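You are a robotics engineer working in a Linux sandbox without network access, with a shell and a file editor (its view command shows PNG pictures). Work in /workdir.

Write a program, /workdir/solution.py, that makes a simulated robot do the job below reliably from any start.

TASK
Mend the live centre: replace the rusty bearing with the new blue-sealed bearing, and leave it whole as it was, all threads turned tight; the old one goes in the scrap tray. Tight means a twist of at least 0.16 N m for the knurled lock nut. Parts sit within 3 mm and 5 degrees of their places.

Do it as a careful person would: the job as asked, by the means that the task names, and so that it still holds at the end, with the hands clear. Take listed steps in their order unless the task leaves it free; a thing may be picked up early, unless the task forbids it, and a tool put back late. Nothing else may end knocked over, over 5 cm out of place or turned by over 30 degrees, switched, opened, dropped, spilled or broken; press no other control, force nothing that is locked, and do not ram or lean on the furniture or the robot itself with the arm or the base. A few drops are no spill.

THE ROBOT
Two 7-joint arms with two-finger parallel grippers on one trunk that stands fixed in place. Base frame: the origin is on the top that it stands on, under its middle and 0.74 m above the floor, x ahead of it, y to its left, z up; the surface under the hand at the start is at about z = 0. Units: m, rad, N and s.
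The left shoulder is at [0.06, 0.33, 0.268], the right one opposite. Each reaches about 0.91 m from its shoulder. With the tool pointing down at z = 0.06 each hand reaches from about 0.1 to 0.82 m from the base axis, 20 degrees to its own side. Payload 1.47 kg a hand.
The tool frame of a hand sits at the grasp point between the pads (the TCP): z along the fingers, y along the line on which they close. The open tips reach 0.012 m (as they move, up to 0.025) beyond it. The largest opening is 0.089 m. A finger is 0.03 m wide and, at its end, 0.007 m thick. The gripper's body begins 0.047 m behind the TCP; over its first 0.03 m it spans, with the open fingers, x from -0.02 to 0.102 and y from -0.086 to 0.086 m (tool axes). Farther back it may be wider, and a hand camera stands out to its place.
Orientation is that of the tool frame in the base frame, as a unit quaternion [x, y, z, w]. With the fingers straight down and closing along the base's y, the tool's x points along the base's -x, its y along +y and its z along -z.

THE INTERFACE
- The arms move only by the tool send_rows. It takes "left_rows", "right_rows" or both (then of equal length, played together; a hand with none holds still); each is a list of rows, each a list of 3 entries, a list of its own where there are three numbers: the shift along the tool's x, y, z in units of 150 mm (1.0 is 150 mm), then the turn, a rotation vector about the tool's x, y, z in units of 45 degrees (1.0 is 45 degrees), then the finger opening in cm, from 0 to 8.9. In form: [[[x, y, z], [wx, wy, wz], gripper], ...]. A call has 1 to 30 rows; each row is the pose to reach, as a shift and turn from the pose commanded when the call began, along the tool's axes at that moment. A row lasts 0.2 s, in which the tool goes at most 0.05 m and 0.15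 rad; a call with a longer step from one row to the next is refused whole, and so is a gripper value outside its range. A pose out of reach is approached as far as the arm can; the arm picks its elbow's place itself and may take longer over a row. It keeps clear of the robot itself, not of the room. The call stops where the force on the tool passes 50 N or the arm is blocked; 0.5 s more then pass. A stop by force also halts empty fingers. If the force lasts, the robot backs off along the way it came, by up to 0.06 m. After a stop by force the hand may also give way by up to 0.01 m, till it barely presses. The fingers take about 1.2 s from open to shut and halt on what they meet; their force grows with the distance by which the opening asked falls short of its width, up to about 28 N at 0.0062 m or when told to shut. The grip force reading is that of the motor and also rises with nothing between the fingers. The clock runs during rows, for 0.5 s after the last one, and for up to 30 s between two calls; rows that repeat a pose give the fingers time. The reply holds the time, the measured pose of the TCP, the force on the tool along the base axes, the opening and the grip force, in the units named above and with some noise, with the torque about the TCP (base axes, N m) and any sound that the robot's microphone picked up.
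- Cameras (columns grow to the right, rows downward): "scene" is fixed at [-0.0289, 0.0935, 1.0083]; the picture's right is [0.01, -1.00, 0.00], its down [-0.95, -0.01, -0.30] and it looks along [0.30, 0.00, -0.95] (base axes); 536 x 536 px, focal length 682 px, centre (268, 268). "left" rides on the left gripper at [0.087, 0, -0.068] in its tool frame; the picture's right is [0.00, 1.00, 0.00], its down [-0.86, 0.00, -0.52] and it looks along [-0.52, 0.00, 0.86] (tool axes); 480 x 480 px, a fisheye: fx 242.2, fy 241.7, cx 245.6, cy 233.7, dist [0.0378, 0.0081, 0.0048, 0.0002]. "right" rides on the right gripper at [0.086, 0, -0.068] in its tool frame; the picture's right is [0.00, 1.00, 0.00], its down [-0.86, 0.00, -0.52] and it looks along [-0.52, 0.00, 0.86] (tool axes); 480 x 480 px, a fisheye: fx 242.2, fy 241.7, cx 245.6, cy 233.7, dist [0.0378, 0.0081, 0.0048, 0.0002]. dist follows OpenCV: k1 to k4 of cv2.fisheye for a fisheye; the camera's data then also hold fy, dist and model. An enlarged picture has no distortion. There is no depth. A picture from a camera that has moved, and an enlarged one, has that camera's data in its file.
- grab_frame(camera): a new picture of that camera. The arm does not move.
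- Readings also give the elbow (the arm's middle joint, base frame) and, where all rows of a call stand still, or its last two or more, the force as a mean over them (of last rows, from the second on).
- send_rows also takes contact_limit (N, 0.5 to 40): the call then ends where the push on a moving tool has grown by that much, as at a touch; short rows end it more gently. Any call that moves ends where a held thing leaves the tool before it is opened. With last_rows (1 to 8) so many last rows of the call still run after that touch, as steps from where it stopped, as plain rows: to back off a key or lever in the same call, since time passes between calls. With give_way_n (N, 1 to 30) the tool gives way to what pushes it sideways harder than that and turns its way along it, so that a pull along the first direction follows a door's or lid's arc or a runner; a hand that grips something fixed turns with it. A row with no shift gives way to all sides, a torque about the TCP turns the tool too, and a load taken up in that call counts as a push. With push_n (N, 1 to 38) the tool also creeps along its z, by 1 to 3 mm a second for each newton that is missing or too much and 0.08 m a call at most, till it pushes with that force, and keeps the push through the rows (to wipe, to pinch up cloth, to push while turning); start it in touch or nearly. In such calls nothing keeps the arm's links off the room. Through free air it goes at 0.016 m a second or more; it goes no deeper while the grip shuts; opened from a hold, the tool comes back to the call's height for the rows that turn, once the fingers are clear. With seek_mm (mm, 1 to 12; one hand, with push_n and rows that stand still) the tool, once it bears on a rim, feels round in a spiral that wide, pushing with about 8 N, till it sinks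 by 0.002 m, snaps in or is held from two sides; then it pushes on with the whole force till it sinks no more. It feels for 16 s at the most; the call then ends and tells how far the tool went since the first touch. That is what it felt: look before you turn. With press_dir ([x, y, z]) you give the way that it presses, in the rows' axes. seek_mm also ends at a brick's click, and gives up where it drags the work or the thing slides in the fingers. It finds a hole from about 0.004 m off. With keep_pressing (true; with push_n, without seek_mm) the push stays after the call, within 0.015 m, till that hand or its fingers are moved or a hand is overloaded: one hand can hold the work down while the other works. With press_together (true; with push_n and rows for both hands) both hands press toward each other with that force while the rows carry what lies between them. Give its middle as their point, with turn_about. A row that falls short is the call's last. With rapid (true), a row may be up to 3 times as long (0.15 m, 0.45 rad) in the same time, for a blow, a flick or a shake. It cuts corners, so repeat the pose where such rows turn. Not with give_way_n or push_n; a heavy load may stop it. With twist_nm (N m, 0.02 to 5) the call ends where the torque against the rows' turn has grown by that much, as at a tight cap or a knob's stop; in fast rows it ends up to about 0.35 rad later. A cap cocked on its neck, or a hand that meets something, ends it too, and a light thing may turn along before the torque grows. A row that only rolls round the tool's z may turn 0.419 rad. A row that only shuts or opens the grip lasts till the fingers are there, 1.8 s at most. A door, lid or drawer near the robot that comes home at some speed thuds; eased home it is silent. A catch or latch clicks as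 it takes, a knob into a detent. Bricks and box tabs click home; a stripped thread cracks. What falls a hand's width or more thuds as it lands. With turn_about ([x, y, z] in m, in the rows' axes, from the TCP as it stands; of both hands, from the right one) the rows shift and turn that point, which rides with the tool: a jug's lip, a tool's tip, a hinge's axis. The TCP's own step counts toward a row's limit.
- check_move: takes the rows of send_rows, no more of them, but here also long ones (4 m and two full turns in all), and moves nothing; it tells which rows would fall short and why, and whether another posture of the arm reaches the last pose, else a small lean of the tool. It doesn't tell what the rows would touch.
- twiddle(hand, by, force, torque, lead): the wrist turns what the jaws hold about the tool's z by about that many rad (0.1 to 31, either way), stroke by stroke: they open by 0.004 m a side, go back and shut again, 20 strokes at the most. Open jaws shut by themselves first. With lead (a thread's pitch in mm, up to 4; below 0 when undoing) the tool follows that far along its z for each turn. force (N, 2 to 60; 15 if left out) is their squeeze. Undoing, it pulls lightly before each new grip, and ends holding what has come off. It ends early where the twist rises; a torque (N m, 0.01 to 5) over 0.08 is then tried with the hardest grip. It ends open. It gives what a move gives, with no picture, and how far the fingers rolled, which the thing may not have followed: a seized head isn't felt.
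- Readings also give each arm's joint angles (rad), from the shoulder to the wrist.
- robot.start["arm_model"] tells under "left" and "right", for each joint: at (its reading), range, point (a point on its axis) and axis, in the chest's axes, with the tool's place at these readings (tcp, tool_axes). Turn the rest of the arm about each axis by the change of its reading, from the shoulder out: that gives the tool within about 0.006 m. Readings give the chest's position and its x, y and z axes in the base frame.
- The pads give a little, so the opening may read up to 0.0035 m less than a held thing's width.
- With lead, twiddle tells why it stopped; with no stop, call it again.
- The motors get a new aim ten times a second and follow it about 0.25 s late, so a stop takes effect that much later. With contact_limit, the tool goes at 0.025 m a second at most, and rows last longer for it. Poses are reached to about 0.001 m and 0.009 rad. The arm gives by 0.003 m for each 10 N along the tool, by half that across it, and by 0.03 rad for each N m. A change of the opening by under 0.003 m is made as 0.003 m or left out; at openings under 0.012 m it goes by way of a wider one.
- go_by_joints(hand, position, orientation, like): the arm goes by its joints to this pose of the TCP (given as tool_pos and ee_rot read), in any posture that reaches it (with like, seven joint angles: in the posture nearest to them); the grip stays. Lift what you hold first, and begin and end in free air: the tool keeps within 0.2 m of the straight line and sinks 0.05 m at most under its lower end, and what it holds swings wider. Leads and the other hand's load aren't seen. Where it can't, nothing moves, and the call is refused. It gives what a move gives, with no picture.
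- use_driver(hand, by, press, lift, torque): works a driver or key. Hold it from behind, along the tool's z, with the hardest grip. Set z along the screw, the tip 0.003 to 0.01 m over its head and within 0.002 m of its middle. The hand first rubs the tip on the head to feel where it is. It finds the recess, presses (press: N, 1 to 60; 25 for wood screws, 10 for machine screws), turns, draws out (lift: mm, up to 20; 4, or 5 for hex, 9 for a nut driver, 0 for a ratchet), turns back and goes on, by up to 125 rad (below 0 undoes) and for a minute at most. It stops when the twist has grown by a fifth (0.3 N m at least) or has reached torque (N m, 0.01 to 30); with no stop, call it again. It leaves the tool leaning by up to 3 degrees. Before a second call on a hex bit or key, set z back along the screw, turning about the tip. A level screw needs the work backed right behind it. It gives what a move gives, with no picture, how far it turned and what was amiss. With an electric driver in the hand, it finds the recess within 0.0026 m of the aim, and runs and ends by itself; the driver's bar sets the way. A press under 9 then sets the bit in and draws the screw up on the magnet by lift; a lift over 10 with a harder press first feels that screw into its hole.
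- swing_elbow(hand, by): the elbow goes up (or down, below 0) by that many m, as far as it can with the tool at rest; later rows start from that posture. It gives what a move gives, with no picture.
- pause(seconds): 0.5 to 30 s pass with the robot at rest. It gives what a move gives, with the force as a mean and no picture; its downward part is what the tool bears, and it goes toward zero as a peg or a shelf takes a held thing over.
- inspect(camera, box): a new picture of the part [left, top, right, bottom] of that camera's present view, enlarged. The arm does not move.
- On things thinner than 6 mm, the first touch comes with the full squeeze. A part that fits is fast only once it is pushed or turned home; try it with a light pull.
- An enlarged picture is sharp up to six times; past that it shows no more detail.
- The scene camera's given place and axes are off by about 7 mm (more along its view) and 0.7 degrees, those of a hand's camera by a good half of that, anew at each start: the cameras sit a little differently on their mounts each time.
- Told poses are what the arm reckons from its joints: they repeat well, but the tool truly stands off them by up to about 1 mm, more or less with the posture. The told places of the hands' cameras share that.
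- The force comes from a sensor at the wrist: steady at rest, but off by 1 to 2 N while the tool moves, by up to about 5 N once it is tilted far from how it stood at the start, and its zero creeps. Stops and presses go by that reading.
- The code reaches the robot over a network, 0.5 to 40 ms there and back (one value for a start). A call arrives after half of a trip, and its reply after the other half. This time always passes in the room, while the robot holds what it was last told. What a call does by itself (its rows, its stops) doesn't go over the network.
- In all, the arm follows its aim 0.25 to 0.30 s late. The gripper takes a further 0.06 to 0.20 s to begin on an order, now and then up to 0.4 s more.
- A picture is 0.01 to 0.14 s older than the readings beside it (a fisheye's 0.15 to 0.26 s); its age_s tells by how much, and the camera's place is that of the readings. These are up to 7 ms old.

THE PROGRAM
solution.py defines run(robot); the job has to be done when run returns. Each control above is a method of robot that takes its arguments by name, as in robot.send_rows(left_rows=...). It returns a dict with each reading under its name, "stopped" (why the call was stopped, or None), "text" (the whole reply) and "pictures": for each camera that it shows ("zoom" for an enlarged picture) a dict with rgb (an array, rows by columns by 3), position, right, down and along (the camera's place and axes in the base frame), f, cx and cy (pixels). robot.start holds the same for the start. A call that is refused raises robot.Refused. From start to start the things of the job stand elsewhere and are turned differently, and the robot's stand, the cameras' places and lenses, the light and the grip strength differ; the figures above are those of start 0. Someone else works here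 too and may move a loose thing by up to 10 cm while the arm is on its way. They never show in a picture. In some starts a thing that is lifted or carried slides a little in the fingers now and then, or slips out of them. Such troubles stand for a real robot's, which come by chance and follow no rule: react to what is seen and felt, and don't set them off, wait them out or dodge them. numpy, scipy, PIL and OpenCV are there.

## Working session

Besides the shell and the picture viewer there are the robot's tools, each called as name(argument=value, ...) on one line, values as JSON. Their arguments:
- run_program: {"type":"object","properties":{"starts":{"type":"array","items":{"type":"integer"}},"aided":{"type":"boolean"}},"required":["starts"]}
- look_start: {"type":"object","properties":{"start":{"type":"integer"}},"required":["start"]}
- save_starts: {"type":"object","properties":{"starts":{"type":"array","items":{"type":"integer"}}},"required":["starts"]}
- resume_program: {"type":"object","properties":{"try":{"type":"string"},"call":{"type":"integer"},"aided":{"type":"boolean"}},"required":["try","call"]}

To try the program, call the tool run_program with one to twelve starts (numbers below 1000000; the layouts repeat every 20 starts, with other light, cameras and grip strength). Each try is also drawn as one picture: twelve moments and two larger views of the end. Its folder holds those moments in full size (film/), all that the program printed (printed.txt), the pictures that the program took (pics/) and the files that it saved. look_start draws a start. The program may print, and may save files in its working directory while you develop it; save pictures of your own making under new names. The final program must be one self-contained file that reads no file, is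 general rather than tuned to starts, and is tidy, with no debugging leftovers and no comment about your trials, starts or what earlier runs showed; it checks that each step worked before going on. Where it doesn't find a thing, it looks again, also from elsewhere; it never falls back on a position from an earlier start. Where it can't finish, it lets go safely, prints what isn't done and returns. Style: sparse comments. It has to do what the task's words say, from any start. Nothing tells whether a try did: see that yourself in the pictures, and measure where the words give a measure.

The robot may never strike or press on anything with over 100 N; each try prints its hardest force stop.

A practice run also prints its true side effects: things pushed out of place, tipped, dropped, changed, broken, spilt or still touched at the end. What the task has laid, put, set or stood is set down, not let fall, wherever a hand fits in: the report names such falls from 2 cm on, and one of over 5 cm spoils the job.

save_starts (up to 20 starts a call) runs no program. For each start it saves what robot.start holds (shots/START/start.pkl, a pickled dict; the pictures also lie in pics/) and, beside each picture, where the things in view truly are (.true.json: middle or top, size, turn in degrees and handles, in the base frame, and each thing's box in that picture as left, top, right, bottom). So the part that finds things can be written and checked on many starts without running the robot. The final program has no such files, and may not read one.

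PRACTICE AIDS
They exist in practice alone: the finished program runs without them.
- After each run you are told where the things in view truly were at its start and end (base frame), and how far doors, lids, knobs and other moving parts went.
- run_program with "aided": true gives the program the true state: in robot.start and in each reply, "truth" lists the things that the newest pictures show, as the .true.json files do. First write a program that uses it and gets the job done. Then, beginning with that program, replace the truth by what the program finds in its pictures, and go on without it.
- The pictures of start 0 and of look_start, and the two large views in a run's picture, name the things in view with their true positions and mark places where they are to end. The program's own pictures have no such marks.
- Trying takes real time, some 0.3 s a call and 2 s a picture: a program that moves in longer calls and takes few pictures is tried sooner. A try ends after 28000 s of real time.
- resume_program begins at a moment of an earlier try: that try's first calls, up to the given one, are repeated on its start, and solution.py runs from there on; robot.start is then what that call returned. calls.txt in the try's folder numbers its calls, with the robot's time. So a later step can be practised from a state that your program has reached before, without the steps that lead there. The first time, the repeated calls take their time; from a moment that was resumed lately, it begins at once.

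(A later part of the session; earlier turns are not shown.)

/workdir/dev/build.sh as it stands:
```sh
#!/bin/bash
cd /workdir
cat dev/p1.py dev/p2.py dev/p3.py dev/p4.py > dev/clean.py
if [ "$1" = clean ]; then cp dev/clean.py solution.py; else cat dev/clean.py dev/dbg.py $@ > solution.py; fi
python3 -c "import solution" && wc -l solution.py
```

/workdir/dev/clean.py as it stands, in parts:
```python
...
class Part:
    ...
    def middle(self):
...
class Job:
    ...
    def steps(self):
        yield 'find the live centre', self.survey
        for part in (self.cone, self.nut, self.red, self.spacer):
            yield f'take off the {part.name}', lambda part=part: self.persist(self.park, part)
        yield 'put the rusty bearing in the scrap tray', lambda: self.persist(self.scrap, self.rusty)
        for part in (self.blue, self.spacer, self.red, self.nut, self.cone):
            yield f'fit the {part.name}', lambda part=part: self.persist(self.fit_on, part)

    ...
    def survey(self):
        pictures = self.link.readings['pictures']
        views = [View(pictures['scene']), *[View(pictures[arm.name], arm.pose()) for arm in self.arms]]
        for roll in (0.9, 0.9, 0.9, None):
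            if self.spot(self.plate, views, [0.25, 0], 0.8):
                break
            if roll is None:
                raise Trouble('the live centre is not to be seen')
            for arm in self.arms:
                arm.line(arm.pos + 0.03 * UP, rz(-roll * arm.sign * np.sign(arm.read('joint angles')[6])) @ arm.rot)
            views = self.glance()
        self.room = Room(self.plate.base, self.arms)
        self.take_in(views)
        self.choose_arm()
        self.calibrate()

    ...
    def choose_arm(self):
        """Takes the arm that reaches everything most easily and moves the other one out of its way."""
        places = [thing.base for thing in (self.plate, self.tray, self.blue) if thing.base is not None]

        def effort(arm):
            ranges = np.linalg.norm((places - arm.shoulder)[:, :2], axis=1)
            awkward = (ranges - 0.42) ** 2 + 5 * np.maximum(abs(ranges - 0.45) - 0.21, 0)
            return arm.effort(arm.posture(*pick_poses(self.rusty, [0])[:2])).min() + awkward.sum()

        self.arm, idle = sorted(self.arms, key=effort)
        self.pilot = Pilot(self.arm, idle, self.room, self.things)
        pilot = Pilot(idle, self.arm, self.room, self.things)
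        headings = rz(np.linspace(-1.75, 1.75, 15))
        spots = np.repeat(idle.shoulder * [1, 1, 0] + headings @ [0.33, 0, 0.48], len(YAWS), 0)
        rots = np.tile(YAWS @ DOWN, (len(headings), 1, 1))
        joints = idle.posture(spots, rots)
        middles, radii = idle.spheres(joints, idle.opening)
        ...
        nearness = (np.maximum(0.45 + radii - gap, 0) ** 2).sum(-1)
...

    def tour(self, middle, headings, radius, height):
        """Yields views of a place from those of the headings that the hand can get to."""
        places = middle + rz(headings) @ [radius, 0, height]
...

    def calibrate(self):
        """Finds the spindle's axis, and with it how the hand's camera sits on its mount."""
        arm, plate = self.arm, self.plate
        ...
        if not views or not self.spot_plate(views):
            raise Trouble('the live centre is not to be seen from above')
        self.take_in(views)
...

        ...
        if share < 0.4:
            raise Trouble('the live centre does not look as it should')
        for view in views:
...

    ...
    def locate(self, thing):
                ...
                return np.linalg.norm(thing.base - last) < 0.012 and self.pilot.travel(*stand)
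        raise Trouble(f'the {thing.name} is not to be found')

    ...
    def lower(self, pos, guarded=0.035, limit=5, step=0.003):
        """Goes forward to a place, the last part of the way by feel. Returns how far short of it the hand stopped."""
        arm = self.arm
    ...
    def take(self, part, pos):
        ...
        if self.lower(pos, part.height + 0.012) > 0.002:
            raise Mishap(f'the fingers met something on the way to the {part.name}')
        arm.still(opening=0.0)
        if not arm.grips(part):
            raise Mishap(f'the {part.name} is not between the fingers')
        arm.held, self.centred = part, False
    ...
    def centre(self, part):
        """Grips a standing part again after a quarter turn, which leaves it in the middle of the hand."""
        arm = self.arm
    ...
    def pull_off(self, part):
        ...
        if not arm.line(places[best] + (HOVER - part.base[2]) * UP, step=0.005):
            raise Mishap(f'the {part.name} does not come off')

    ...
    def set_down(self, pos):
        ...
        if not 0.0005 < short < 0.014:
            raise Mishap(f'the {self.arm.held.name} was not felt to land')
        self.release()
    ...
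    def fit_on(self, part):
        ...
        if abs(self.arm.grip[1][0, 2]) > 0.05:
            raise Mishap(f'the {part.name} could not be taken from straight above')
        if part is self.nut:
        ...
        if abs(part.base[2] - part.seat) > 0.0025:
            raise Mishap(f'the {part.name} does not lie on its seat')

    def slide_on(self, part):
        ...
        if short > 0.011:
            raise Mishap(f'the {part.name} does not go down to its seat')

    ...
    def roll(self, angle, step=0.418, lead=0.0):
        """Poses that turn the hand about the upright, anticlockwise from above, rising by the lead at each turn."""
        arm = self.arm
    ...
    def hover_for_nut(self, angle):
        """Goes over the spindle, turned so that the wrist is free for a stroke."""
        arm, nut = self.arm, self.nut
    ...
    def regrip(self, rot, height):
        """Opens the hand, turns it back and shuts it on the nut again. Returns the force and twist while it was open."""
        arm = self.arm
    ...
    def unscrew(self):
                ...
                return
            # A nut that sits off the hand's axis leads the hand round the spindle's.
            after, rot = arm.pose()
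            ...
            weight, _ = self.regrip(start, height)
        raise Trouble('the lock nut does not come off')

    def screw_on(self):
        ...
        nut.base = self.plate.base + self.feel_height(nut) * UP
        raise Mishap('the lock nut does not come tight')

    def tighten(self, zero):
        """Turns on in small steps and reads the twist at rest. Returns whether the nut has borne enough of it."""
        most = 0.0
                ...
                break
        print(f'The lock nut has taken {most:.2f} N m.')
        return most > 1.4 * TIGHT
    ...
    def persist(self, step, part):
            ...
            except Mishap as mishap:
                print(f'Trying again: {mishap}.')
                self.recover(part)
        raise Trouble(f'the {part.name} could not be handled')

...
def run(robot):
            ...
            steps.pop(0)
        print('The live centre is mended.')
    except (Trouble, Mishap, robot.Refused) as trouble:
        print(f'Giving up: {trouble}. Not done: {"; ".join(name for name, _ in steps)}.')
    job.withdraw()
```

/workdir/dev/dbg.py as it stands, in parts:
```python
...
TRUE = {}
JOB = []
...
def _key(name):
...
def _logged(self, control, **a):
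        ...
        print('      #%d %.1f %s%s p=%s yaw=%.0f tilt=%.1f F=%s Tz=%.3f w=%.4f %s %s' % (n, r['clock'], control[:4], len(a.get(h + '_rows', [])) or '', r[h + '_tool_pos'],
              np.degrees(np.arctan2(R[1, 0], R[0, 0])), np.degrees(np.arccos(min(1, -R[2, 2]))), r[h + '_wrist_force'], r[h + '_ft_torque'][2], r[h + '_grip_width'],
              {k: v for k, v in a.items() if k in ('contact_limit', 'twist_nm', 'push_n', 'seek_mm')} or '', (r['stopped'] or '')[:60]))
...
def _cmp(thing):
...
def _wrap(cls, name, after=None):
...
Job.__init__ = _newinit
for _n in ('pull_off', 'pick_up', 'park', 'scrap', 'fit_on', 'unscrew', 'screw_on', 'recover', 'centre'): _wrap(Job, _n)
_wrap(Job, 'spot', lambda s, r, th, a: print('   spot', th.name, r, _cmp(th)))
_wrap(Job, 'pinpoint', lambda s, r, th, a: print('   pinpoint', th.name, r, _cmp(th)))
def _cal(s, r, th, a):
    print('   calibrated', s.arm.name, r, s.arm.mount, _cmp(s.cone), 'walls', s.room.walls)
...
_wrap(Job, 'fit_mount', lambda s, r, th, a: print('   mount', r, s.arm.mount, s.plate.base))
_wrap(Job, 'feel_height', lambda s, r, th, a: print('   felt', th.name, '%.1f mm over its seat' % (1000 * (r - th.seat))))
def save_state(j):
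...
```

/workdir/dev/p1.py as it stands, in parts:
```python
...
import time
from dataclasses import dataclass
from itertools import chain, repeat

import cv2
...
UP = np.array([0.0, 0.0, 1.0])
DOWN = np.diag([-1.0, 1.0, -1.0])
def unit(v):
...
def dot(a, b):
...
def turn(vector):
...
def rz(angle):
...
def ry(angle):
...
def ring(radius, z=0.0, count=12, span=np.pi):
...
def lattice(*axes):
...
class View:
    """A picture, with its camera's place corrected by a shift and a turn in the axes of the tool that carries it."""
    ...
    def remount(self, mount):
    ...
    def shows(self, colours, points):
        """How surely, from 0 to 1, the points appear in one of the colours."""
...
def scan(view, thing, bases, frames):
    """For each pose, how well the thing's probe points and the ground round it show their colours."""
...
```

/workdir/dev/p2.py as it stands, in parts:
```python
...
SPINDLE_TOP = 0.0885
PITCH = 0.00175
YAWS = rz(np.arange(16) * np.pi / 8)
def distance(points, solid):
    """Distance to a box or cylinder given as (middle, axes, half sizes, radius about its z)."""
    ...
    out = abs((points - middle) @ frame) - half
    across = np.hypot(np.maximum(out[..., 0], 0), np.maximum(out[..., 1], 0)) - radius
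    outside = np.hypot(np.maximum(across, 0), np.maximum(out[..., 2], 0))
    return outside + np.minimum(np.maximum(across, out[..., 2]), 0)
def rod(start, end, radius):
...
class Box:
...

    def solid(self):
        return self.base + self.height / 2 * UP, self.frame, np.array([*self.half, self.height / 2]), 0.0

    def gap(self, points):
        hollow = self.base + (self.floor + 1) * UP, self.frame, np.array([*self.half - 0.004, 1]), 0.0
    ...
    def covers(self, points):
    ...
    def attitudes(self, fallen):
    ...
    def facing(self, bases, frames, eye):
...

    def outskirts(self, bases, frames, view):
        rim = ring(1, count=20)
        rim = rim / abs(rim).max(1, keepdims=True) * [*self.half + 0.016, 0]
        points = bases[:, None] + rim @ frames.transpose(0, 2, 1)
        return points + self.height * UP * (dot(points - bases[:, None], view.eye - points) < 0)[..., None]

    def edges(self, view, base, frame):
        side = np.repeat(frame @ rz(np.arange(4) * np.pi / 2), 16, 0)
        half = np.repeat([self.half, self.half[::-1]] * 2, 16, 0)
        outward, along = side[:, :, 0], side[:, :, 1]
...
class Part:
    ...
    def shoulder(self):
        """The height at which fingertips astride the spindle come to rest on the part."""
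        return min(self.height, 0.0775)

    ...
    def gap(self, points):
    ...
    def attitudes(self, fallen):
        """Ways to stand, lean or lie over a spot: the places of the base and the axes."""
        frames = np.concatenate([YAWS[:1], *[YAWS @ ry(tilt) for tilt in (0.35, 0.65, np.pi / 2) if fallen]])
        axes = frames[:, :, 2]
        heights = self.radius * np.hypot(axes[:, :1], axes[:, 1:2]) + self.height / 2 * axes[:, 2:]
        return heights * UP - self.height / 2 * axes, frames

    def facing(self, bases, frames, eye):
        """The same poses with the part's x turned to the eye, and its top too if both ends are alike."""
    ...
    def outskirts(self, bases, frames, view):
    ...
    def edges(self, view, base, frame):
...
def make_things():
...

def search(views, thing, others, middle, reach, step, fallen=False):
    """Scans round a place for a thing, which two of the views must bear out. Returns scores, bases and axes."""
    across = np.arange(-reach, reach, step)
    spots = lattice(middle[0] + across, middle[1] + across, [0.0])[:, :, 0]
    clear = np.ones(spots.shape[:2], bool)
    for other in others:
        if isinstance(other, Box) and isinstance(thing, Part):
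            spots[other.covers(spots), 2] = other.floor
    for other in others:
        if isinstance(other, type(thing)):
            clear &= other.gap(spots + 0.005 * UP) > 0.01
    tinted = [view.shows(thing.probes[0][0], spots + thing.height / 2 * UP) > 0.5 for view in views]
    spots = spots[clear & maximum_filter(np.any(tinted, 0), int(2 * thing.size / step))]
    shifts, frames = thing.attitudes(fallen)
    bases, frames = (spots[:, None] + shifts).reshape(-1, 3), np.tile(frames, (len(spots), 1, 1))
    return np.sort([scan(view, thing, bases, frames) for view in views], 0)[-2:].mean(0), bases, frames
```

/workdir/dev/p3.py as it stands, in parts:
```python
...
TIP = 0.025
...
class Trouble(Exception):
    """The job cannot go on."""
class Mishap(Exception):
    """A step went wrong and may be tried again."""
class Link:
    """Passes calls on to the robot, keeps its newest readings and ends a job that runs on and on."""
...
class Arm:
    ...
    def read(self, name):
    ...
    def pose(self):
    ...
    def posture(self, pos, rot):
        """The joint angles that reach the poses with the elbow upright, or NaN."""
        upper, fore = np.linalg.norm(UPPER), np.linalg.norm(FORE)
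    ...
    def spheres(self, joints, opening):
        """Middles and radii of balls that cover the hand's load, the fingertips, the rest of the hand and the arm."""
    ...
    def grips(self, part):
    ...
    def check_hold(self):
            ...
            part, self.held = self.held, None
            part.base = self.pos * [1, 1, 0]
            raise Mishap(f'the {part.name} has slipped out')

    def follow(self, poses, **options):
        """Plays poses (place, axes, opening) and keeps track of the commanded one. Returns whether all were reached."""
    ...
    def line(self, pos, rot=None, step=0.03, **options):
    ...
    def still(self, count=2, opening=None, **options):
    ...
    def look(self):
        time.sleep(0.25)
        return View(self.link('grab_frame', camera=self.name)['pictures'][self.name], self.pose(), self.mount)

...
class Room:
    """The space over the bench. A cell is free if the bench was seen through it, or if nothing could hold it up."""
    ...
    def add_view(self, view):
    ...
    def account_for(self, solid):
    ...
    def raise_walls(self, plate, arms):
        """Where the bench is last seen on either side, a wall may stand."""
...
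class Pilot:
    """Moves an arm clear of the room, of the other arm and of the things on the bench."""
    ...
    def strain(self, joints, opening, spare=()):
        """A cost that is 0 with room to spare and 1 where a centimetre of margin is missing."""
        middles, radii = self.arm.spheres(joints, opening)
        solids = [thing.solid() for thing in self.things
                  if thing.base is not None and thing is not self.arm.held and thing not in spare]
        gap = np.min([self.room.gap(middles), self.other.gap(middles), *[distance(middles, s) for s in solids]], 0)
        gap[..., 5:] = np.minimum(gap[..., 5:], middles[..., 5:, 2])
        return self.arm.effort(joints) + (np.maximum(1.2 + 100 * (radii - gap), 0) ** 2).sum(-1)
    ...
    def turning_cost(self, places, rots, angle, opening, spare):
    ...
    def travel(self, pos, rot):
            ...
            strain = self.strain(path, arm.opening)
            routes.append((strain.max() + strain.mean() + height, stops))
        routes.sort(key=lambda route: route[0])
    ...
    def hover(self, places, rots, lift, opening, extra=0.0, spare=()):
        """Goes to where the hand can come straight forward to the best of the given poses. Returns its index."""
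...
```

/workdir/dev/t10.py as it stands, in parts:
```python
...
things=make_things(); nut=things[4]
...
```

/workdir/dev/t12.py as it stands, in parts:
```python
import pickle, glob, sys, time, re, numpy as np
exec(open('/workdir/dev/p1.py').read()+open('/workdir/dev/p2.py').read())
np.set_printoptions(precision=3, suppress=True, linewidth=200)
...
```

```bash
cd /workdir; python3 - <<'EOF'
p=open('dev/p2.py').read()
a=p.index("    def outskirts(self, bases, frames, view):\n        middles, axes"); b=p.index("    def edges(self, view, base, frame):\n        radial")
p=p[:a]+'''    def outskirts(self, bases, frames, view):
        sight = view.eye - bases - self.height / 2 * frames[:, :, 2]
        margin = 0.0015 + 3 * np.linalg.norm(sight, axis=1)[:, None, None] / view.picture['f']
        rim = ring(1, count=16)
        ends = -np.sign(np.outer(dot(sight, frames[:, :, 2]), rim[:, 0]))[..., None]
        outline = (self.radius + margin) * rim + (self.height / 2 + ends * (self.height / 2 + margin)) * UP
        return bases[:, None] + outline @ frames.transpose(0, 2, 1)

'''+p[b:]
a=p.index("def search(")
p=p[:a]+'''def search(views, thing, others, middle, reach, step, fallen=False):
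    """Scans round a place for a thing, which two of the views must bear out. Returns scores, bases and axes."""
    across = np.arange(-reach, reach, step)
    spots = lattice(middle[0] + across, middle[1] + across, [0.0])[:, :, 0]
    tinted = [view.shows(thing.probes[0][0], spots + thing.height / 2 * UP) > 0.5 for view in views]
    spots = spots[maximum_filter(np.any(tinted, 0), int(2 * thing.size / step))]
    for other in others:
        if isinstance(other, Box) and isinstance(thing, Part):
            spots[other.covers(spots), 2] = other.floor
    room = np.min([np.ones(len(spots)), *[other.gap(spots + 0.01 * UP) for other in others]], 0)
    shifts, frames = thing.attitudes(fallen)
    leaning = abs(frames[:, 2, 2] - 0.5) < 0.49
    spot, attitude = np.nonzero((room[:, None] > 0.003) & ~(leaning & (room[:, None] > thing.size)))
    bases, frames = spots[spot] + shifts[attitude], frames[attitude]
    return np.sort([scan(view, thing, bases, frames) for view in views], 0)[-2:].mean(0), bases, frames
'''
open('dev/p2.py','w').write(p)
EOF
python3 dev/t12.py 016_start8 014_start8
```

```text
== /workdir/runs/016_start8 5
cone head [0.284, 0.09, 0.044] 0 n 1151345 6.5s
     wide 0.86 [0.283 0.09  0.044] [0. 0. 1.] OK
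     wide 0.50 [ 0.399 -0.11   0.026] [ 0.924 -0.383  0.   ] 
     wide 0.45 [0.111 0.33  0.026] [-0. -1.  0.] 
     close tilt 0 0.96 [0.284 0.089 0.044] [0. 0. 1.] 0.1s
     close tilt 90 0.18 [0.295 0.1   0.026] [-0.383 -0.924  0.   ] 0.1s
lock nut [0.043, 0.13, 0.007] 180 n 918860 8.5s
     wide 1.00 [0.043 0.13  0.006] [0. 0. 1.] OK
     wide 0.45 [ 0.231 -0.086  0.029] [0.707 0.707 0.   ] 
     wide 0.45 [-0.041  0.026  0.015] [-0.707  0.707  0.   ] 
     close tilt 0 0.95 [0.044 0.131 0.006] [0. 0. 1.] 0.1s
     close tilt 90 0.79 [0.045 0.131 0.015] [0.924 0.383 0.   ] 0.1s
red bearing [0.26, -0.068, 0.015] 38 n 96224 0.6s
     wide 0.88 [ 0.263 -0.07   0.015] [0.559 0.232 0.796] OK
     wide 0.25 [ 0.263 -0.342  0.018] [0.707 0.707 0.   ] 
     wide 0.24 [ 0.263 -0.446  0.015] [ 0.559 -0.232  0.796] 
     close tilt 0 0.59 [ 0.262 -0.064  0.005] [0. 0. 1.] 0.2s
     close tilt 20 0.95 [ 0.262 -0.067  0.011] [0.343 0.    0.939] 0.2s
     close tilt 37 0.99 [ 0.262 -0.067  0.015] [0.605 0.    0.796] 0.2s
     close tilt 90 0.37 [ 0.264 -0.067  0.018] [1. 0. 0.] 0.2s
spacer [0.189, 0.165, 0.009] 0 n 271375 1.8s
     wide 0.95 [0.191 0.166 0.009] [0. 0. 1.] OK
     close tilt 0 0.93 [0.191 0.166 0.009] [0. 0. 1.] 0.1s
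     close tilt 90 0.58 [0.19  0.166 0.015] [-0.707  0.707  0.   ] 0.1s
rusty bearing [0.213, -0.392, 0.01] 0 n 383142 2.2s
     wide 0.32 [ 0.223 -0.566  0.006] [0. 0. 1.] 
     wide 0.16 [-0.137 -0.242  0.021] [0.924 0.383 0.   ] 
     wide 0.15 [-0.149 -0.282  0.006] [0. 0. 1.] 
blue bearing [0.14, 0.031, 0.006] 0 n 140815 1.3s
     wide 0.98 [0.143 0.03  0.006] [0. 0. 1.] OK
     wide 0.42 [ 0.243 -0.042  0.027] [-0.242  0.242  0.939] 
     wide 0.41 [ 0.243 -0.13   0.035] [-0.383  0.924  0.   ] 
     close tilt 0 1.00 [0.139 0.03  0.006] [0. 0. 1.] 0.1s
     close tilt 90 0.39 [0.142 0.035 0.021] [-0.383  0.924  0.   ] 0.1s
== /workdir/runs/014_start8 5
cone head [0.266, 0.098, 0.044] 0 n 1192695 6.0s
     wide 0.97 [0.267 0.098 0.044] [0. 0. 1.] OK
     wide 0.50 [ 0.399 -0.11   0.026] [ 0.924 -0.383  0.   ] 
     wide 0.40 [0.051 0.274 0.026] [0.924 0.383 0.   ] 
lock nut [0.06, -0.169, 0.007] 0 n 952782 8.0s
     wide 0.88 [ 0.059 -0.17   0.006] [0. 0. 1.] OK
     wide 0.46 [-0.033  0.03   0.015] [-0.383  0.924  0.   ] 
     wide 0.45 [0.243 0.07  0.014] [0.428 0.428 0.796] 
red bearing [0.263, -0.309, 0.006] 180 n 80878 0.5s
     wide 0.72 [ 0.263 -0.31   0.005] [0. 0. 1.] OK
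     wide 0.30 [ 0.235 -0.462  0.015] [-0.    -0.605  0.796] 
     wide 0.23 [ 0.167 -0.318  0.018] [-0.707  0.707  0.   ] 
spacer [0.136, 0.347, 0.015] 90 n 311257 2.0s
     wide 0.30 [0.139 0.346 0.015] [0.924 0.383 0.   ] OK
rusty bearing [0.213, -0.392, 0.01] 0 n 364557 2.2s
     wide 0.20 [ 0.223 -0.566  0.006] [0. 0. 1.] 
     wide 0.17 [-0.153 -0.258  0.006] [0. 0. 1.] 
blue bearing [0.215, 0.043, 0.006] 0 n 125127 1.1s
     wide 1.00 [0.215 0.042 0.006] [0. 0. 1.] OK
     wide 0.42 [ 0.239 -0.038  0.027] [0.343 0.    0.939] 
     wide 0.41 [ 0.247 -0.13   0.035] [-0.707  0.707  0.   ] 
```

```bash
cd /workdir; python3 - <<'EOF'
p=open('dev/p2.py').read()
p=p.replace("""    across = np.hypot(np.maximum(out[..., 0], 0), np.maximum(out[..., 1], 0)) - radius
""","""    across = np.linalg.norm(np.maximum(out[..., :2], 0), axis=-1) + np.minimum(out[..., :2].max(-1), 0) - radius
""")
p=p.replace("return min(self.height, 0.0775)","return min(self.height, 0.0767)")
p=p.replace('''    def solid(self):
        middle = self.base + self.height / 2 * self.frame[:, 2]
        return middle, self.frame, np.array([0, 0, self.height / 2]), self.radius
''','''    def rest(self, tilt):
        """The height of the middle over the ground."""
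        return self.radius * abs(np.sin(tilt)) + self.height / 2 * np.cos(tilt)

    def solid(self):
        middle = self.base + self.height / 2 * self.frame[:, 2]
        return middle, self.frame, np.array([0, 0, self.height / 2]), self.radius
''')
p=p.replace('''        axes = frames[:, :, 2]
        heights = self.radius * np.hypot(axes[:, :1], axes[:, 1:2]) + self.height / 2 * axes[:, 2:]
        return heights * UP - self.height / 2 * axes, frames
''','''        return self.rest(np.arccos(frames[:, 2, 2:])) * UP - self.height / 2 * frames[:, :, 2], frames
''')
a=p.index("def search(")
p=p[:a]+'''def search(views, thing, others, middle, reach, step, votes=1, fallen=False):
    """Scans round a place for a thing. Returns up to three finds (score, base, axes), by the best views' votes."""
    across = np.arange(-reach, reach, step * (3 if isinstance(thing, Box) else 1))
    spots = lattice(middle[0] + across, middle[1] + across, [0.0])[:, :, 0]
    if isinstance(thing, Part):
        tinted = [view.shows(thing.probes[0][0], spots + thing.height / 2 * UP) > 0.5 for view in views]
        spots = spots[maximum_filter(np.any(tinted, 0), int(2 * thing.size / step))]
    spots, room = spots.reshape(-1, 3), 1.0
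    for other in others:
        if isinstance(other, Box) and isinstance(thing, Part):
            spots[other.covers(spots), 2] = other.floor
    room = np.min([np.ones(len(spots)), *[other.gap(spots + 0.01 * UP) for other in others]], 0)
    shifts, frames = thing.attitudes(fallen)
    leaning = abs(frames[:, 2, 2] - 0.5) < 0.49
    spot, attitude = np.nonzero((room[:, None] > 0.003) & ~(leaning & (room[:, None] > thing.size)))
    bases, frames = spots[spot] + shifts[attitude], frames[attitude]
    score = np.sort([scan(view, thing, bases, frames) for view in views], 0)[-votes:].mean(0)
    finds = []
    while len(finds) < 3 and score.max(initial=0) > 0.2:
        best = np.argmax(score)
        near = np.linalg.norm(spots[spot] - spots[spot[best]], axis=1) < 0.03
        alike = near & (attitude == attitude[best]) & (score > score[best] - 0.03)
        finds.append((score[best], bases[alike].mean(0), frames[best]))
        score[near] = 0
    return finds
'''
p=p.replace("    spots, room = spots.reshape(-1, 3), 1.0\n","    spots = spots.reshape(-1, 3)\n")
open('dev/p2.py','w').write(p)

p=open('dev/p1.py').read()
p=p.replace("from dataclasses import dataclass\nfrom itertools import chain, repeat\n","from contextlib import suppress\nfrom dataclasses import dataclass\n")
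open('dev/p1.py','w').write(p)

p=open('dev/p3.py').read()
p=p.replace('''        solids = [thing.solid() for thing in self.things
                  if thing.base is not None and thing is not self.arm.held and thing not in spare]
        gap = np.min([self.room.gap(middles), self.other.gap(middles), *[distance(middles, s) for s in solids]], 0)
''','''        things = [thing for thing in self.things if thing.base is not None and thing not in (self.arm.held, *spare)]
        gap = np.min([obstacle.gap(middles) for obstacle in (self.room, self.other, *things)], 0)
''')
p=p.replace("routes.append((strain.max() + strain.mean() + height, stops))","routes.append((strain.max() + strain.mean() + height * (2 if arm.held else 1), stops))")
p=p.replace("""            part.base = self.pos * [1, 1, 0]
""","""            part.base = self.pos
""")
open('dev/p3.py','w').write(p)
EOF
cat > dev/p4.py <<'EOF'


# ---------------------------------------------------------------- the job

HOVER = 0.112
STROKE = 2.5
QUARTER = np.pi / 2
TIGHT = 0.16
PITCHES = [0, -0.2, 0.2, -0.4, 0.4, -0.55, 0.55, -0.7, 0.7, -0.85, 0.85]
HEADINGS = np.arange(6) * np.pi / 3
FLAT = np.array([1.0, 1.0, 0.0])


def pick_poses(part, pitches):
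    """Tool poses that take a part across its axis with the ends of the pads, and how far each is from upright."""
    axis = part.frame[:, 2]
    tilt = np.arccos(min(axis[2], 1))
    if tilt < 0.1:
        yaws, foot = YAWS, part.base + (part.hold - TIP) * UP
    else:
        yaws, foot = rz(np.arctan2(axis[1], axis[0]) + [0, np.pi]), part.solid()[0] - 0.65 * part.rest(tilt) * UP
    rots = (yaws[:, None] @ DOWN @ ry(np.array(pitches, float))).reshape(-1, 3, 3)
    slope = rots[:, 2, :1]
    pad = TIP * rots[:, :, 2] - 0.016 * slope * rots[:, :, 0]
    square = -rots[:, :, 2] @ axis
    skew = np.arccos(np.minimum(abs(square) if part.reversible else square, 1))
    return foot + UP * (0.015 * abs(slope) - 0.016 * slope ** 2) - pad, rots, tilt + skew + abs(slope[:, 0]) / 2


def put_poses(grip, bases, frames):
    rots = frames @ grip[1].T
    return bases - rots @ grip[0], rots


class Job:
    def __init__(self, robot):
        self.link = Link(robot)
        self.arms = [Arm(self.link, name) for name in ('left', 'right')]
        self.things = make_things()
        self.plate, self.tray, self.spindle, self.cone, self.nut, self.red, self.spacer, self.rusty, self.blue = self.things
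        self.stack = [self.spindle, self.rusty, self.spacer, self.red, self.nut, self.cone]
        self.arm = self.room = self.pilot = None
        self.zooms = []
        self.centred = False

    def steps(self):
        yield 'find the live centre', self.survey
        for part in (self.cone, self.nut, self.red, self.spacer):
            yield f'take off the {part.name}', lambda part=part: self.persist(self.take_off, part)
        yield 'put the rusty bearing in the scrap tray', lambda: self.persist(self.scrap, self.rusty)
        for part in (self.blue, self.spacer, self.red, self.nut, self.cone):
            yield f'fit the {part.name}', lambda part=part: self.persist(self.fit_on, part)

    # Finding things

    def others(self, thing):
        return [other for other in (self.things if isinstance(thing, Part) else (self.plate, self.tray))
                if other.base is not None and other is not thing]

    def spot(self, thing, views, middle, reach):
        finds = [find for view in views for find in search([view], thing, self.others(thing), middle, reach, 0.0025)]
        score, base, frame = max(finds, key=lambda find: find[0], default=(0, None, None))
        if score > 0.48:
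            thing.base, thing.frame = base, frame
        return score > 0.48

    def glance(self):
        scene = View(self.link('grab_frame', camera='scene')['pictures']['scene'])
        return [scene, *[arm.look() for arm in self.arms]]

    def survey(self):
        pictures = self.link.readings['pictures']
        views = [View(pictures['scene']), *[View(pictures[arm.name], arm.pose()) for arm in self.arms]]
        for roll in (0.9, 0.9, 0.9, None):
            if self.spot(self.plate, views, [0.25, 0], 0.8):
                break
            if roll is None:
                raise Trouble('the live centre is not to be seen')
            for arm in self.arms:
                arm.line(arm.pos + 0.03 * UP, rz(-roll * arm.sign * np.sign(arm.read('joint angles')[6])) @ arm.rot)
            views = self.glance()
        self.room = Room(self.plate.base, self.arms)
        self.take_in(views)
        self.choose_arm()
        self.calibrate()

    def take_in(self, views):
        for view in views:
            self.room.add_view(view)
        self.set_axis(self.plate.base)
        for thing in (self.tray, self.blue):
            self.spot(thing, views, self.plate.base, 0.5)
        for thing in (self.plate, self.tray, self.blue):
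            if thing.base is not None:
                self.room.account_for(thing.solid())
        self.room.raise_walls(self.plate, self.arms)

    def choose_arm(self):
        """Takes the arm that reaches everything most easily and moves the other one out of its way."""
        places = [thing.base for thing in (self.plate, self.tray, self.blue) if thing.base is not None]

        def effort(arm):
            ranges = np.linalg.norm((places - arm.shoulder)[:, :2], axis=1)
            awkward = (ranges - 0.42) ** 2 + 5 * np.maximum(abs(ranges - 0.45) - 0.21, 0)
            return arm.effort(arm.posture(*pick_poses(self.rusty, [0])[:2])).min() + awkward.sum()

        self.arm, idle = sorted(self.arms, key=effort)
        self.pilot = Pilot(self.arm, idle, self.room, self.things)
        pilot = Pilot(idle, self.arm, self.room, self.things)
        headings = rz(np.linspace(-1.75, 1.75, 15))
        spots = np.repeat(idle.shoulder * FLAT + headings @ [0.33, 0, 0.48], len(YAWS), 0)
        rots = np.tile(YAWS @ DOWN, (len(headings), 1, 1))
        joints = idle.posture(spots, rots)
        middles, radii = idle.spheres(joints, idle.opening)
        gap = np.min([distance(middles, rod(self.arm.shoulder + 0.2 * UP, place + 0.45 * UP, 0.0)) for place in places], 0)
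        nearness = (np.maximum(0.45 + radii - gap, 0) ** 2).sum(-1)
        pilot.hover(spots, rots, 0.0, idle.opening, 5 * nearness)

    def tour(self, middle, headings, radius, height):
        """Yields views of a place from those of the headings that the hand can get to."""
        places = middle * FLAT + rz(headings) @ [radius, 0, height]
        rots = rz(headings + np.pi) @ DOWN
        joints = self.arm.posture(places, rots)
        cost = self.pilot.strain(joints, self.arm.opening)
        order = [k for k in np.argsort(joints[:, 6]) if cost[k] < np.clip(np.sort(cost)[1] + 0.1, 2, 10)]
        gaps = abs(joints[order, 6] - self.arm.read('joint angles')[6])
        for k in order[::-1] if order and gaps[-1] < gaps[0] else order:
            if self.pilot.travel(places[k], rots[k]):
                view = self.arm.look()
                self.room.add_view(view)
                yield view

    def calibrate(self):
        """Finds the spindle's axis, and with it how the hand's camera sits on its mount."""
        arm, plate = self.arm, self.plate
        views = []
        for view in self.tour(plate.base, np.linspace(-1.75, 1.75, 5), 0.15, 0.34):
            views.append(view)
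            self.zooms.append(arm.zoom(view, plate.base + 0.04 * UP, 0.1))
        if not self.spot(plate, views, plate.base, 0.1):
            raise Trouble('the live centre is not to be seen from above')
        self.take_in(views)
        for view in self.tour(plate.base, np.arange(5) * np.pi * 0.4, 0.0, 0.17):
            self.zooms.append(arm.zoom(view, plate.base + 0.04 * UP, 0.095))
        share = self.fit_mount(0.02, (0.012, 0.008, 0.005, 0.003, 0.0015, 0.0015))
        if share < 0.4:
            raise Trouble('the live centre does not look as it should')
        for view in views:
            view.remount(arm.mount)
        self.take_in(views)
        return share

    def fit_mount(self, doubt, reaches):
        arm, plate = self.arm, self.plate

        def model(x):
            base = np.array([x[6], x[7], 0.0])
            for zoom in self.zooms:
                zoom.remount(x[:6])
            return [edge for zoom in self.zooms for edge in plate.edges(zoom, base, rz(x[8]) @ plate.frame)
                    + self.cone.edges(zoom, base + self.cone.seat * UP, np.eye(3))]

        spread = np.array([0.004] * 3 + [0.008] * 3 + [doubt, doubt, 0.2])
        x, share = fit(model, [*arm.mount, *plate.base[:2], 0], spread, reaches)
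        arm.mount, plate.frame = x[:6], rz(x[8]) @ plate.frame
        self.set_axis(np.array([x[6], x[7], 0.0]))
        return share

    def set_axis(self, base):
        self.plate.base = base
        for part in self.stack:
            part.base, part.frame = base + part.seat * UP, np.eye(3)

    def confirm(self, thing):
        """Looks whether a thing still stands upright in its place, and measures that in an enlarged picture."""
        view = self.arm.look()
        if not self.spot(thing, [view], thing.base, 0.025):
            return False
        zoom = self.arm.zoom(view, thing.solid()[0], thing.size + 0.02)
        x, share = fit(lambda x: thing.edges(zoom, thing.base + [x[0], x[1], 0], rz(x[2]) @ thing.frame), np.zeros(3),
                       np.array([0.01, 0.01, 0.2 if isinstance(thing, Box) else 1e-4]), (0.006, 0.003, 0.0015, 0.001))
        thing.base, thing.frame = thing.base + [x[0], x[1], 0], rz(x[2]) @ thing.frame
        return share > 0.35

    def hunt(self, thing):
        """Looks all round for a thing that may have moved or fallen, and closely at whatever may be it."""
        last, thing.base = self.plate.base if thing.base is None else thing.base, None
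        others = self.others(thing)
        for middle in (last, *self.plate.base + ring(0.3, count=6)):
            views = list(self.tour(middle, HEADINGS, 0.1, 0.3))
            for _, base, frame in search(views, thing, others, middle, 0.5, 0.004, 2, True) if views else ():
                if self.examine(thing, base + thing.height / 2 * frame[:, 2]):
                    return
        raise Trouble(f'the {thing.name} is not to be found')

    def examine(self, thing, middle):
        zooms = []
        for headings, radius, height in ((HEADINGS, 0.08, 0.22), (HEADINGS + 0.5, 0.2, 0.33)):
            if len(zooms) < 3:
                zooms += [self.arm.zoom(view, middle, thing.size + 0.05)
                          for view in self.tour(middle, headings, radius, height)]
        finds = search(zooms, thing, self.others(thing), middle, 0.02, 0.0015, 4, True) if len(zooms) > 1 else []
        if not finds or finds[0][0] < 0.6:
            return False
        _, thing.base, thing.frame = finds[0]
        return True

    # Handling parts

    def lower(self, pos, guarded=0.035, limit=5, step=0.003):
        """Goes forward to a place, the last part of the way by feel. Returns how far short of it the hand stopped."""
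        arm = self.arm
        way = arm.rot[:, 2]
        if (pos - arm.pos) @ way < guarded or arm.line(pos - guarded * way):
            arm.line(pos, step=step, contact_limit=limit)
        return (pos - arm.pose()[0]) @ way

    def rise(self, height):
        if height > self.arm.pos[2] + 0.002:
            self.arm.line(self.arm.pos - self.arm.rot[:, 2] * (height - self.arm.pos[2]), step=0.015)

    def take(self, part, pos):
        arm = self.arm
        if self.lower(pos, max(part.height, 2 * part.radius * (1 - part.frame[2, 2])) + 0.012) > 0.003:
            raise Mishap(f'the fingers met something on the way to the {part.name}')
        arm.still(opening=0.0)
        if not arm.grips(part):
            raise Mishap(f'the {part.name} is not between the fingers')
        (base,), (frame,) = part.facing(part.base[None], part.frame[None], arm.pos + arm.rot @ [0.3, 0, -1])
        arm.held, self.centred = part, False
        arm.grip = arm.rot.T @ (base - arm.pos) * [1, 0, 1], arm.rot.T @ frame

    def centre(self, part):
        """Grips a standing part again after a quarter turn, which leaves it in the middle of the hand."""
        arm = self.arm
        first = arm.pose()[0]
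        arm.opening = 2 * part.radius + 0.012
        arm.follow([(arm.pos, arm.rot, arm.opening), *self.roll(QUARTER)])
        arm.still(opening=0.0)
        second, rot = arm.pose()
        arm.grip, self.centred = (np.array([(first - second) @ rot[:, 0], 0, arm.grip[0][2]]), arm.rot.T), True

    def release(self):
        arm, part = self.arm, self.arm.held
        pos, rot = arm.pose()
        part.base, part.frame = pos + rot @ arm.grip[0], np.eye(3)
        arm.held = None
        arm.still(opening=2 * part.radius + 0.014)
        self.rise(max(HOVER, part.base[2] + part.height) + part.hold)

    def pull_off(self, part):
        arm = self.arm
        arm.still(1, 2 * part.radius + 0.016)
        places, rots, _ = pick_poses(part, [0])
        lift = max(HOVER - part.base[2], 0.02)
        best = self.pilot.hover(places, rots, max(lift, part.height - part.hold + 0.035), arm.opening, spare=self.stack)
        self.take(part, places[best])
        self.stack.remove(part)
        if not arm.line(places[best] + lift * UP, step=0.005):
            self.release()
            raise Mishap(f'the {part.name} does not come off')

    def hover_to_pick(self, part):
        """Returns where the hand has to go forward to, and whether it has room for a quarter turn there."""
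        places, rots, skew = pick_poses(part, PITCHES)
        turning = self.pilot.turning_cost(places, rots, QUARTER, 2 * part.radius + 0.012, [part]) + 100 * skew
        extra = np.where(turning < 1, turning, 4 + 3 * skew)
        best = self.pilot.hover(places, rots, HOVER, self.arm.opening, extra, [part])
        return places[best], turning[best] < 1

    def pick_up(self, part):
        self.arm.still(1, 2 * part.radius + 0.024)
        if part.base is None:
            self.hunt(part)
        elif part.frame[2, 2] > 0.99:
            self.hover_to_pick(part)
            if not self.confirm(part):
                self.hunt(part)
        place, roomy = self.hover_to_pick(part)
        self.take(part, place)
        if roomy:
            self.centre(part)
        self.rise(self.arm.pos[2] + HOVER)

    def fetch(self, part):
        if self.arm.held:
            return
        if part not in self.stack:
            self.pick_up(part)
        elif part is self.nut:
            self.unscrew()
        else:
            self.pull_off(part)

    def set_down(self, pos):
        short = self.lower(pos + 0.005 * self.arm.rot[:, 2], 0.03, 4)
        if not 0.0005 < short < 0.018:
            raise Mishap(f'the {self.arm.held.name} was not felt to land')
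        self.release()

    def free_spots(self, part):
        """The best places on the bench for putting a part by, and their costs."""
        spots = self.plate.base + np.concatenate([ring(radius, count=24) for radius in np.arange(0.1, 0.32, 0.03)])
        room = np.min([thing.gap(spots) - 0.03 * (thing is self.cone) for thing in self.others(part)], 0)
        room = np.minimum(room, self.room.gap(spots + 0.01 * UP)) - part.radius - 0.03 * (part is self.cone)
        reach = np.linalg.norm((spots - self.arm.shoulder)[:, :2], axis=1)
        cost = (np.maximum(5 - 100 * room, 0) ** 2 + 10 * np.linalg.norm(spots - self.plate.base, axis=1)
                + 40 * np.maximum(abs(reach - 0.45) - 0.15, 0))
        keep = np.argsort(cost)[:40]
        return spots[keep], cost[keep]

    def park(self, part):
        """Stands a part on the bench. One that is held very askew is set on its rim and left to settle."""
        arm = self.arm
        spots, extra = self.free_spots(part)
        spots, flat = np.repeat(spots, len(YAWS), 0), np.tile(YAWS @ DOWN, (len(spots), 1, 1))
        opening = 2 * part.radius + 0.024
        turning = self.pilot.turning_cost(spots + part.hold * UP, flat, QUARTER, opening, ())
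        extra = extra + np.minimum(turning.reshape(len(extra), -1).min(1), 20)
        axis = arm.grip[1][:, 2]
        skew = np.arctan2(axis[0], -axis[2])
        lean = np.clip(skew - np.clip(skew, -0.45, 0.87), *np.array([-1, 1]) * (0.7 if part.reversible else 0.2))
        rots = flat @ ry(skew - lean)
        places = spots + part.rest(lean) * UP - rots @ (arm.grip[0] + part.height / 2 * axis)
        places[:, 2] = np.maximum(places[:, 2], TIP * np.cos(skew - lean) + 0.015 * abs(np.sin(skew - lean)))
        best = self.pilot.hover(places, rots, HOVER, opening, np.repeat(extra, len(YAWS)))
        self.set_down(places[best])
        part.base = spots[best]

    def take_off(self, part):
        self.fetch(part)
        self.park(part)

    def hover_over_tray(self, part):
        arm, tray = self.arm, self.tray
        leans = np.repeat([0, -0.15, 0.15, -0.3, 0.3, -0.45, 0.45], len(YAWS))
        frames = turn(leans[:, None] * unit(np.cross(UP, tray.base - arm.shoulder))) @ np.tile(YAWS, (7, 1, 1))
        floor = UP * (tray.floor + part.radius * np.sin(abs(leans)))[:, None]
        places, rots = put_poses(arm.grip, tray.base + floor, frames)
        extra = 4 * abs(leans) + 2 * (rots[:, :, 1] @ tray.frame[:, 1]) ** 2
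        return places[self.pilot.hover(places, rots, HOVER, 2 * part.radius + 0.014, extra, [tray])]

    def is_scrapped(self, part):
        return (not self.arm.held and self.tray.base is not None and self.tray.covers(part.base)
                and part.solid()[0][2] < self.tray.floor + part.height)

    def scrap(self, part):
        tray = self.tray
        if self.is_scrapped(part):
            return
        self.fetch(part)
        if self.arm.grip[1][2, 2] > -0.9:
            self.park(part)
            self.pick_up(part)
        if tray.base is None:
            self.hunt(tray)
        self.hover_over_tray(part)
        if not self.confirm(tray):
            self.hunt(tray)
        self.set_down(self.hover_over_tray(part))
        part.base[2] = tray.floor
        if not self.confirm(tray):
            self.hunt(tray)
        if not self.is_scrapped(part):
            raise Mishap(f'the {part.name} is not in the tray')

    def fit_on(self, part):
        self.fetch(part)
        if not self.centred:
            self.park(part)
            self.pick_up(part)
        self.centred = False
        if self.arm.grip[1][2, 2] > -0.998:
            raise Mishap(f'the {part.name} could not be taken from straight above')
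        if part is self.nut:
            self.screw_on()
        else:
            self.slide_on(part)
        self.release()
        if not self.feel_for(part) or abs(part.base[2] - part.seat) > 0.0025:
            raise Mishap(f'the {part.name} does not lie on its seat')

    def slide_on(self, part):
        """Lowers a part over the spindle. Where it catches on a shoulder, tries a little to each side."""
        arm = self.arm
        places, rots = put_poses(arm.grip, self.plate.base + (part.seat - 0.003) * UP, YAWS)
        seat = places[self.pilot.hover(places, rots, HOVER - part.seat + 0.003, 2 * part.radius + 0.014, spare=self.stack)]
        for attempt, shift in enumerate((0.0, *ring(0.0008, count=5), *ring(0.0016, count=7))):
            if attempt:
                arm.line((seat + shift) * FLAT + (arm.pos[2] + 0.001) * UP)
            short = self.lower(seat + shift, 1, 8, 0.002)
            if short < 0.005 or short < 0.009 and self.lower(seat, 1, 10, 0.002) < 0.009:
                return
        raise Mishap(f'the {part.name} does not go down to its seat')

    def feel_for(self, part):
        """Feels for a part with the fingertips astride the spindle. Returns whether it is there, and notes how high."""
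        arm = self.arm
        below = self.plate.base + (part.seat + part.shoulder + TIP - 0.006) * UP
        lift = SPINDLE_TOP + 0.03 - part.seat
        self.rise(below[2] + lift)
        arm.still(1, 0.024)
        self.stack = [other for other in self.stack if other is not part]
        part.base, part.frame = self.plate.base + SPINDLE_TOP * UP, np.eye(3)
        self.pilot.hover(np.tile(below, (len(YAWS), 1)), YAWS @ DOWN, lift, arm.opening, spare=[*self.stack, part])
        short = self.lower(below, 1)
        self.rise(below[2] + lift)
        part.base[2] = part.seat + short - 0.006
        if short > 0.003:
            self.stack.append(part)
        return short > 0.003

    # The nut

    def roll(self, angle, step=0.418, lead=0.0):
        """Poses that turn the hand about the upright, anticlockwise from above, rising by the lead at each turn."""
        arm = self.arm
        angles = np.linspace(0, angle, int(abs(angle) / step) + 2)[1:]
        return [(arm.pos + lead * a / (2 * np.pi) * UP, rz(a) @ arm.rot, arm.opening) for a in angles]

    def hover_for_nut(self, angle):
        """Goes over the spindle, turned so that the wrist is free for a stroke."""
        arm, nut = self.arm, self.nut
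        rots = YAWS @ DOWN
        places = self.plate.base + nut.seat * UP - rots @ (arm.grip[0] if arm.held else nut.hold * UP)
        turning = self.pilot.turning_cost(places, rots, angle, 0.045, self.stack)
        self.pilot.hover(places, rots, HOVER - nut.seat, 0.045, turning, self.stack)

    def regrip(self, rot, height):
        """Opens the hand, turns it back and shuts it on the nut again. Returns the force and twist while it was open."""
        arm = self.arm
        arm.opening = 2 * self.nut.radius + 0.012
        back = self.roll(Rotation.from_matrix(rot @ arm.rot.T).as_rotvec()[2])
        pos = self.plate.base + (height + self.nut.hold) * UP
        arm.follow([(arm.pos, arm.rot, arm.opening), *back, (pos, rot, arm.opening)])
        zero = arm.read('wrist_force')[2], arm.read('ft_torque')[2]
        arm.still(1, 0.0)
        return zero

    def unscrew(self):
        arm, nut = self.arm, self.nut
        arm.still(1, 2 * nut.radius + 0.014)
        self.hover_for_nut(STROKE)
        start, weight = arm.rot, arm.read('wrist_force')[2]
        self.take(nut, nut.base + nut.hold * UP)
        height, centres = nut.base[2], []
        for stroke in range(26):
            before = arm.pose()[0]
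            poses = self.roll(STROKE, 0.418 if stroke else 0.12, PITCH)
            arm.follow([*poses, *[(poses[-1][0] + 0.003 * UP, *poses[-1][1:])] * 3])
            height = min(height + PITCH * STROKE / (2 * np.pi), SPINDLE_TOP)
            if weight - arm.read('wrist_force')[2] < 3 and arm.line(arm.pos + 0.012 * UP, step=0.002, contact_limit=6):
                self.stack.remove(nut)
                arm.grip = nut.hold * UP, arm.rot.T
                self.fit_mount(1e-6, (0.003, 0.0015, 0.0015))
                self.rise(HOVER + nut.hold)
                return
            # A nut that sits off the hand's axis leads the hand round the spindle's.
            after, rot = arm.pose()
            chord = start[:, 0] - rot[:, 0]
            offset = (after - before) @ chord / (chord @ chord)
            centres.append((before + after + offset * (start[:, 0] + rot[:, 0])) / 2)
            self.set_axis(np.mean(centres[len(centres) // 2:], 0) * FLAT)
            weight, _ = self.regrip(start, height)
        self.release()
        raise Mishap('the lock nut does not come off')

    def screw_on(self):
        arm, nut = self.arm, self.nut
        self.hover_for_nut(-STROKE)
        start, height = arm.rot, SPINDLE_TOP
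        self.lower(arm.pos + (SPINDLE_TOP - 0.004 - HOVER) * UP, 1, 4, 0.002)
        for stroke in range(26):
            free = arm.follow(self.roll(-STROKE, 0.418 if stroke else 0.1, PITCH), twist_nm=0.12)
            height = max(height - free * PITCH * STROKE / (2 * np.pi), nut.seat)
            _, zero = self.regrip(start, height)
            if not free:
                if self.tighten(zero):
                    return
                self.regrip(start, height)
        self.release()
        raise Mishap('the lock nut does not come tight')

    def tighten(self, zero):
        """Turns on in small steps and reads the twist at rest. Returns whether the nut has borne enough of it."""
        most = 0.0
        for _ in range(35):
            self.arm.follow(self.roll(-0.04) * 3)
            most = max(most, self.arm.read('ft_torque')[2] - zero)
            if most > 2 * TIGHT:
                break
        print(f'The lock nut has taken {most:.2f} N m.')
        return most > 1.4 * TIGHT

    # Seeing it through

    def persist(self, step, part):
        for attempt in range(7):
            try:
                if attempt:
                    self.recover(part)
                return step(part)
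            except Mishap as mishap:
                print(f'Trying again: {mishap}.')
        raise Trouble(f'the {part.name} could not be handled')

    def recover(self, part):
        """Backs off and, unless the hand still holds the part, finds out where it has got to."""
        arm, last = self.arm, part.base
        if arm.held:
            self.rise(HOVER + part.hold)
            return
        if not arm.opening:
            arm.still(1, 2 * part.radius + 0.016)
        if not self.feel_for(part):
            part.base = last
            self.hunt(part)

    def withdraw(self):
        """Puts down what the hand may still hold and takes the hand clear."""
        arm = self.arm
        with suppress(Mishap):
            if arm.held:
                self.rise(HOVER + arm.held.hold)
                self.park(arm.held)
        with suppress(Mishap):
            if arm.held:
                arm.line(arm.pos * FLAT, step=0.003, contact_limit=4)
                self.release()
        self.rise(0.22)


def run(robot):
    job = Job(robot)
    steps = list(job.steps())
    try:
        while steps:
            steps[0][1]()
            steps.pop(0)
        print('The live centre is mended.')
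    except (Trouble, Mishap, robot.Refused) as trouble:
        print(f'Giving up: {trouble}. Not done: {"; ".join(name for name, _ in steps)}.')
    if job.arm:
        job.withdraw()
EOF
python3 - <<'EOF'
p=open('/workdir/dev/dbg.py').read()
p=p.replace("""_wrap(Job, 'pinpoint', lambda s, r, th, a: print('   pinpoint', th.name, r, _cmp(th)))
""","""_wrap(Job, 'confirm', lambda s, r, th, a: print('   confirm', th.name, r, _cmp(th)))
_wrap(Job, 'examine', lambda s, r, th, a: print('   examine', th.name, r, a[1], _cmp(th), th.frame[:, 2] if r else ''))
_search = search
def search(views, thing, others, middle, reach, step, votes=1, fallen=False):
    t0 = time.time(); r = _search(views, thing, others, middle, reach, step, votes, fallen)
    if fallen:
        print('   search', thing.name, len(views), 'views', reach, '%.1fs' % (time.time() - t0), [('%.2f' % s, b + thing.height / 2 * f[:, 2], f[:, 2].round(2)) for s, b, f in r])
        pickle.dump(dict(views=[(v.picture, v.tool, v.bench) for v in views], mount=JOB[0].arm.mount, thing=JOB[0].things.index(thing), things=[(t.base, t.frame) for t in JOB[0].things],
                         args=(middle, reach, step, votes, fallen), truth=TRUE.get(_key(thing.name))), open('search_%d.pkl' % (1500 - JOB[0].link.calls_left), 'wb'))
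    elif reach < 0.03: print('   score', thing.name, ['%.2f' % s for s, b, f in r])
    return r
_fit = fit
def fit(*a):
    r = _fit(*a); print('   share %.2f' % r[1]); return r
""")
p=p.replace("_wrap(Job, 'feel_height', lambda s, r, th, a: print('   felt', th.name, '%.1f mm over its seat' % (1000 * (r - th.seat))))","_wrap(Job, 'feel_for', lambda s, r, th, a: print('   felt', th.name, r, '%.1f mm over its seat' % (1000 * (th.base[2] - th.seat))))")
p=p.replace("'screw_on', 'recover', 'centre')","'screw_on', 'recover', 'centre', 'hunt', 'take_off')")
p=p.replace("_wrap(Job, 'spot', lambda s, r, th, a: print('   spot', th.name, r, _cmp(th)))","_wrap(Job, 'spot', lambda s, r, th, a: a[3] > 0.03 and print('   spot', th.name, r, _cmp(th)))")
open('/workdir/dev/dbg.py','w').write(p)
EOF
dev/build.sh; cat dev/t8.py | head -40; cat dev/t10.py | head -40
```

```text
1303 solution.py
# dry run with a fake robot: planning only
import sys,pickle,time; sys.path.insert(0,'.')
exec(open('dev/clean.py').read())
np.set_printoptions(precision=3, suppress=True, linewidth=200)
class Done(Exception): pass
class R:
    class Refused(Exception): pass
    def go_by_joints(s,hand,position,orientation,like):
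        print('   go',hand,np.array(position),np.array(like))
        return {'stopped':None,'text':'',hand+'_tool_pos':position,hand+'_ee_rot':orientation,hand+'_joint angles':like}
    def check_move(s,**k): return {'text':'every row is in reach'}
    def grab_frame(s,camera): return {'pictures':s.start['pictures']}
    def inspect(s,**k): return {'pictures':{'zoom':s.start['pictures']['left']}}
for i in map(int,sys.argv[1:]):
    r=R(); r.start=pickle.load(open(f'shots/{i}/start.pkl','rb'))
    j=Job(r); t=time.time()
    Job.calibrate=lambda s:[0 for v in s.tour(s.plate.base,np.arange(6)*np.pi/3,0.15,0.34)]
    Room.add_view2=Room.add_view
    print(i); j.survey(); print(j.arm.name,j.room.walls,time.time()-t)
import sys,pickle,time,glob; sys.path.insert(0,'dev')
from load import *; from mont import mont
exec(open('dev/clean.py').read()); exec(open('dev/mk.py').read())
np.set_printoptions(precision=3, suppress=True, linewidth=200)
things=make_things(); nut=things[4]
for f in sorted(glob.glob('runs/008_start8/pics/*_right.png'))[-12:]:
    v=mkview(f,mount=np.array([-0.0037,0.0057,0.002,-0.0024,-0.0031,-0.0008]))
    b=np.array([0.078,0.0845,0]); print(f,search(v,nut,b,0.02)[:2],search(v,nut,b,0.5)[:2])
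```

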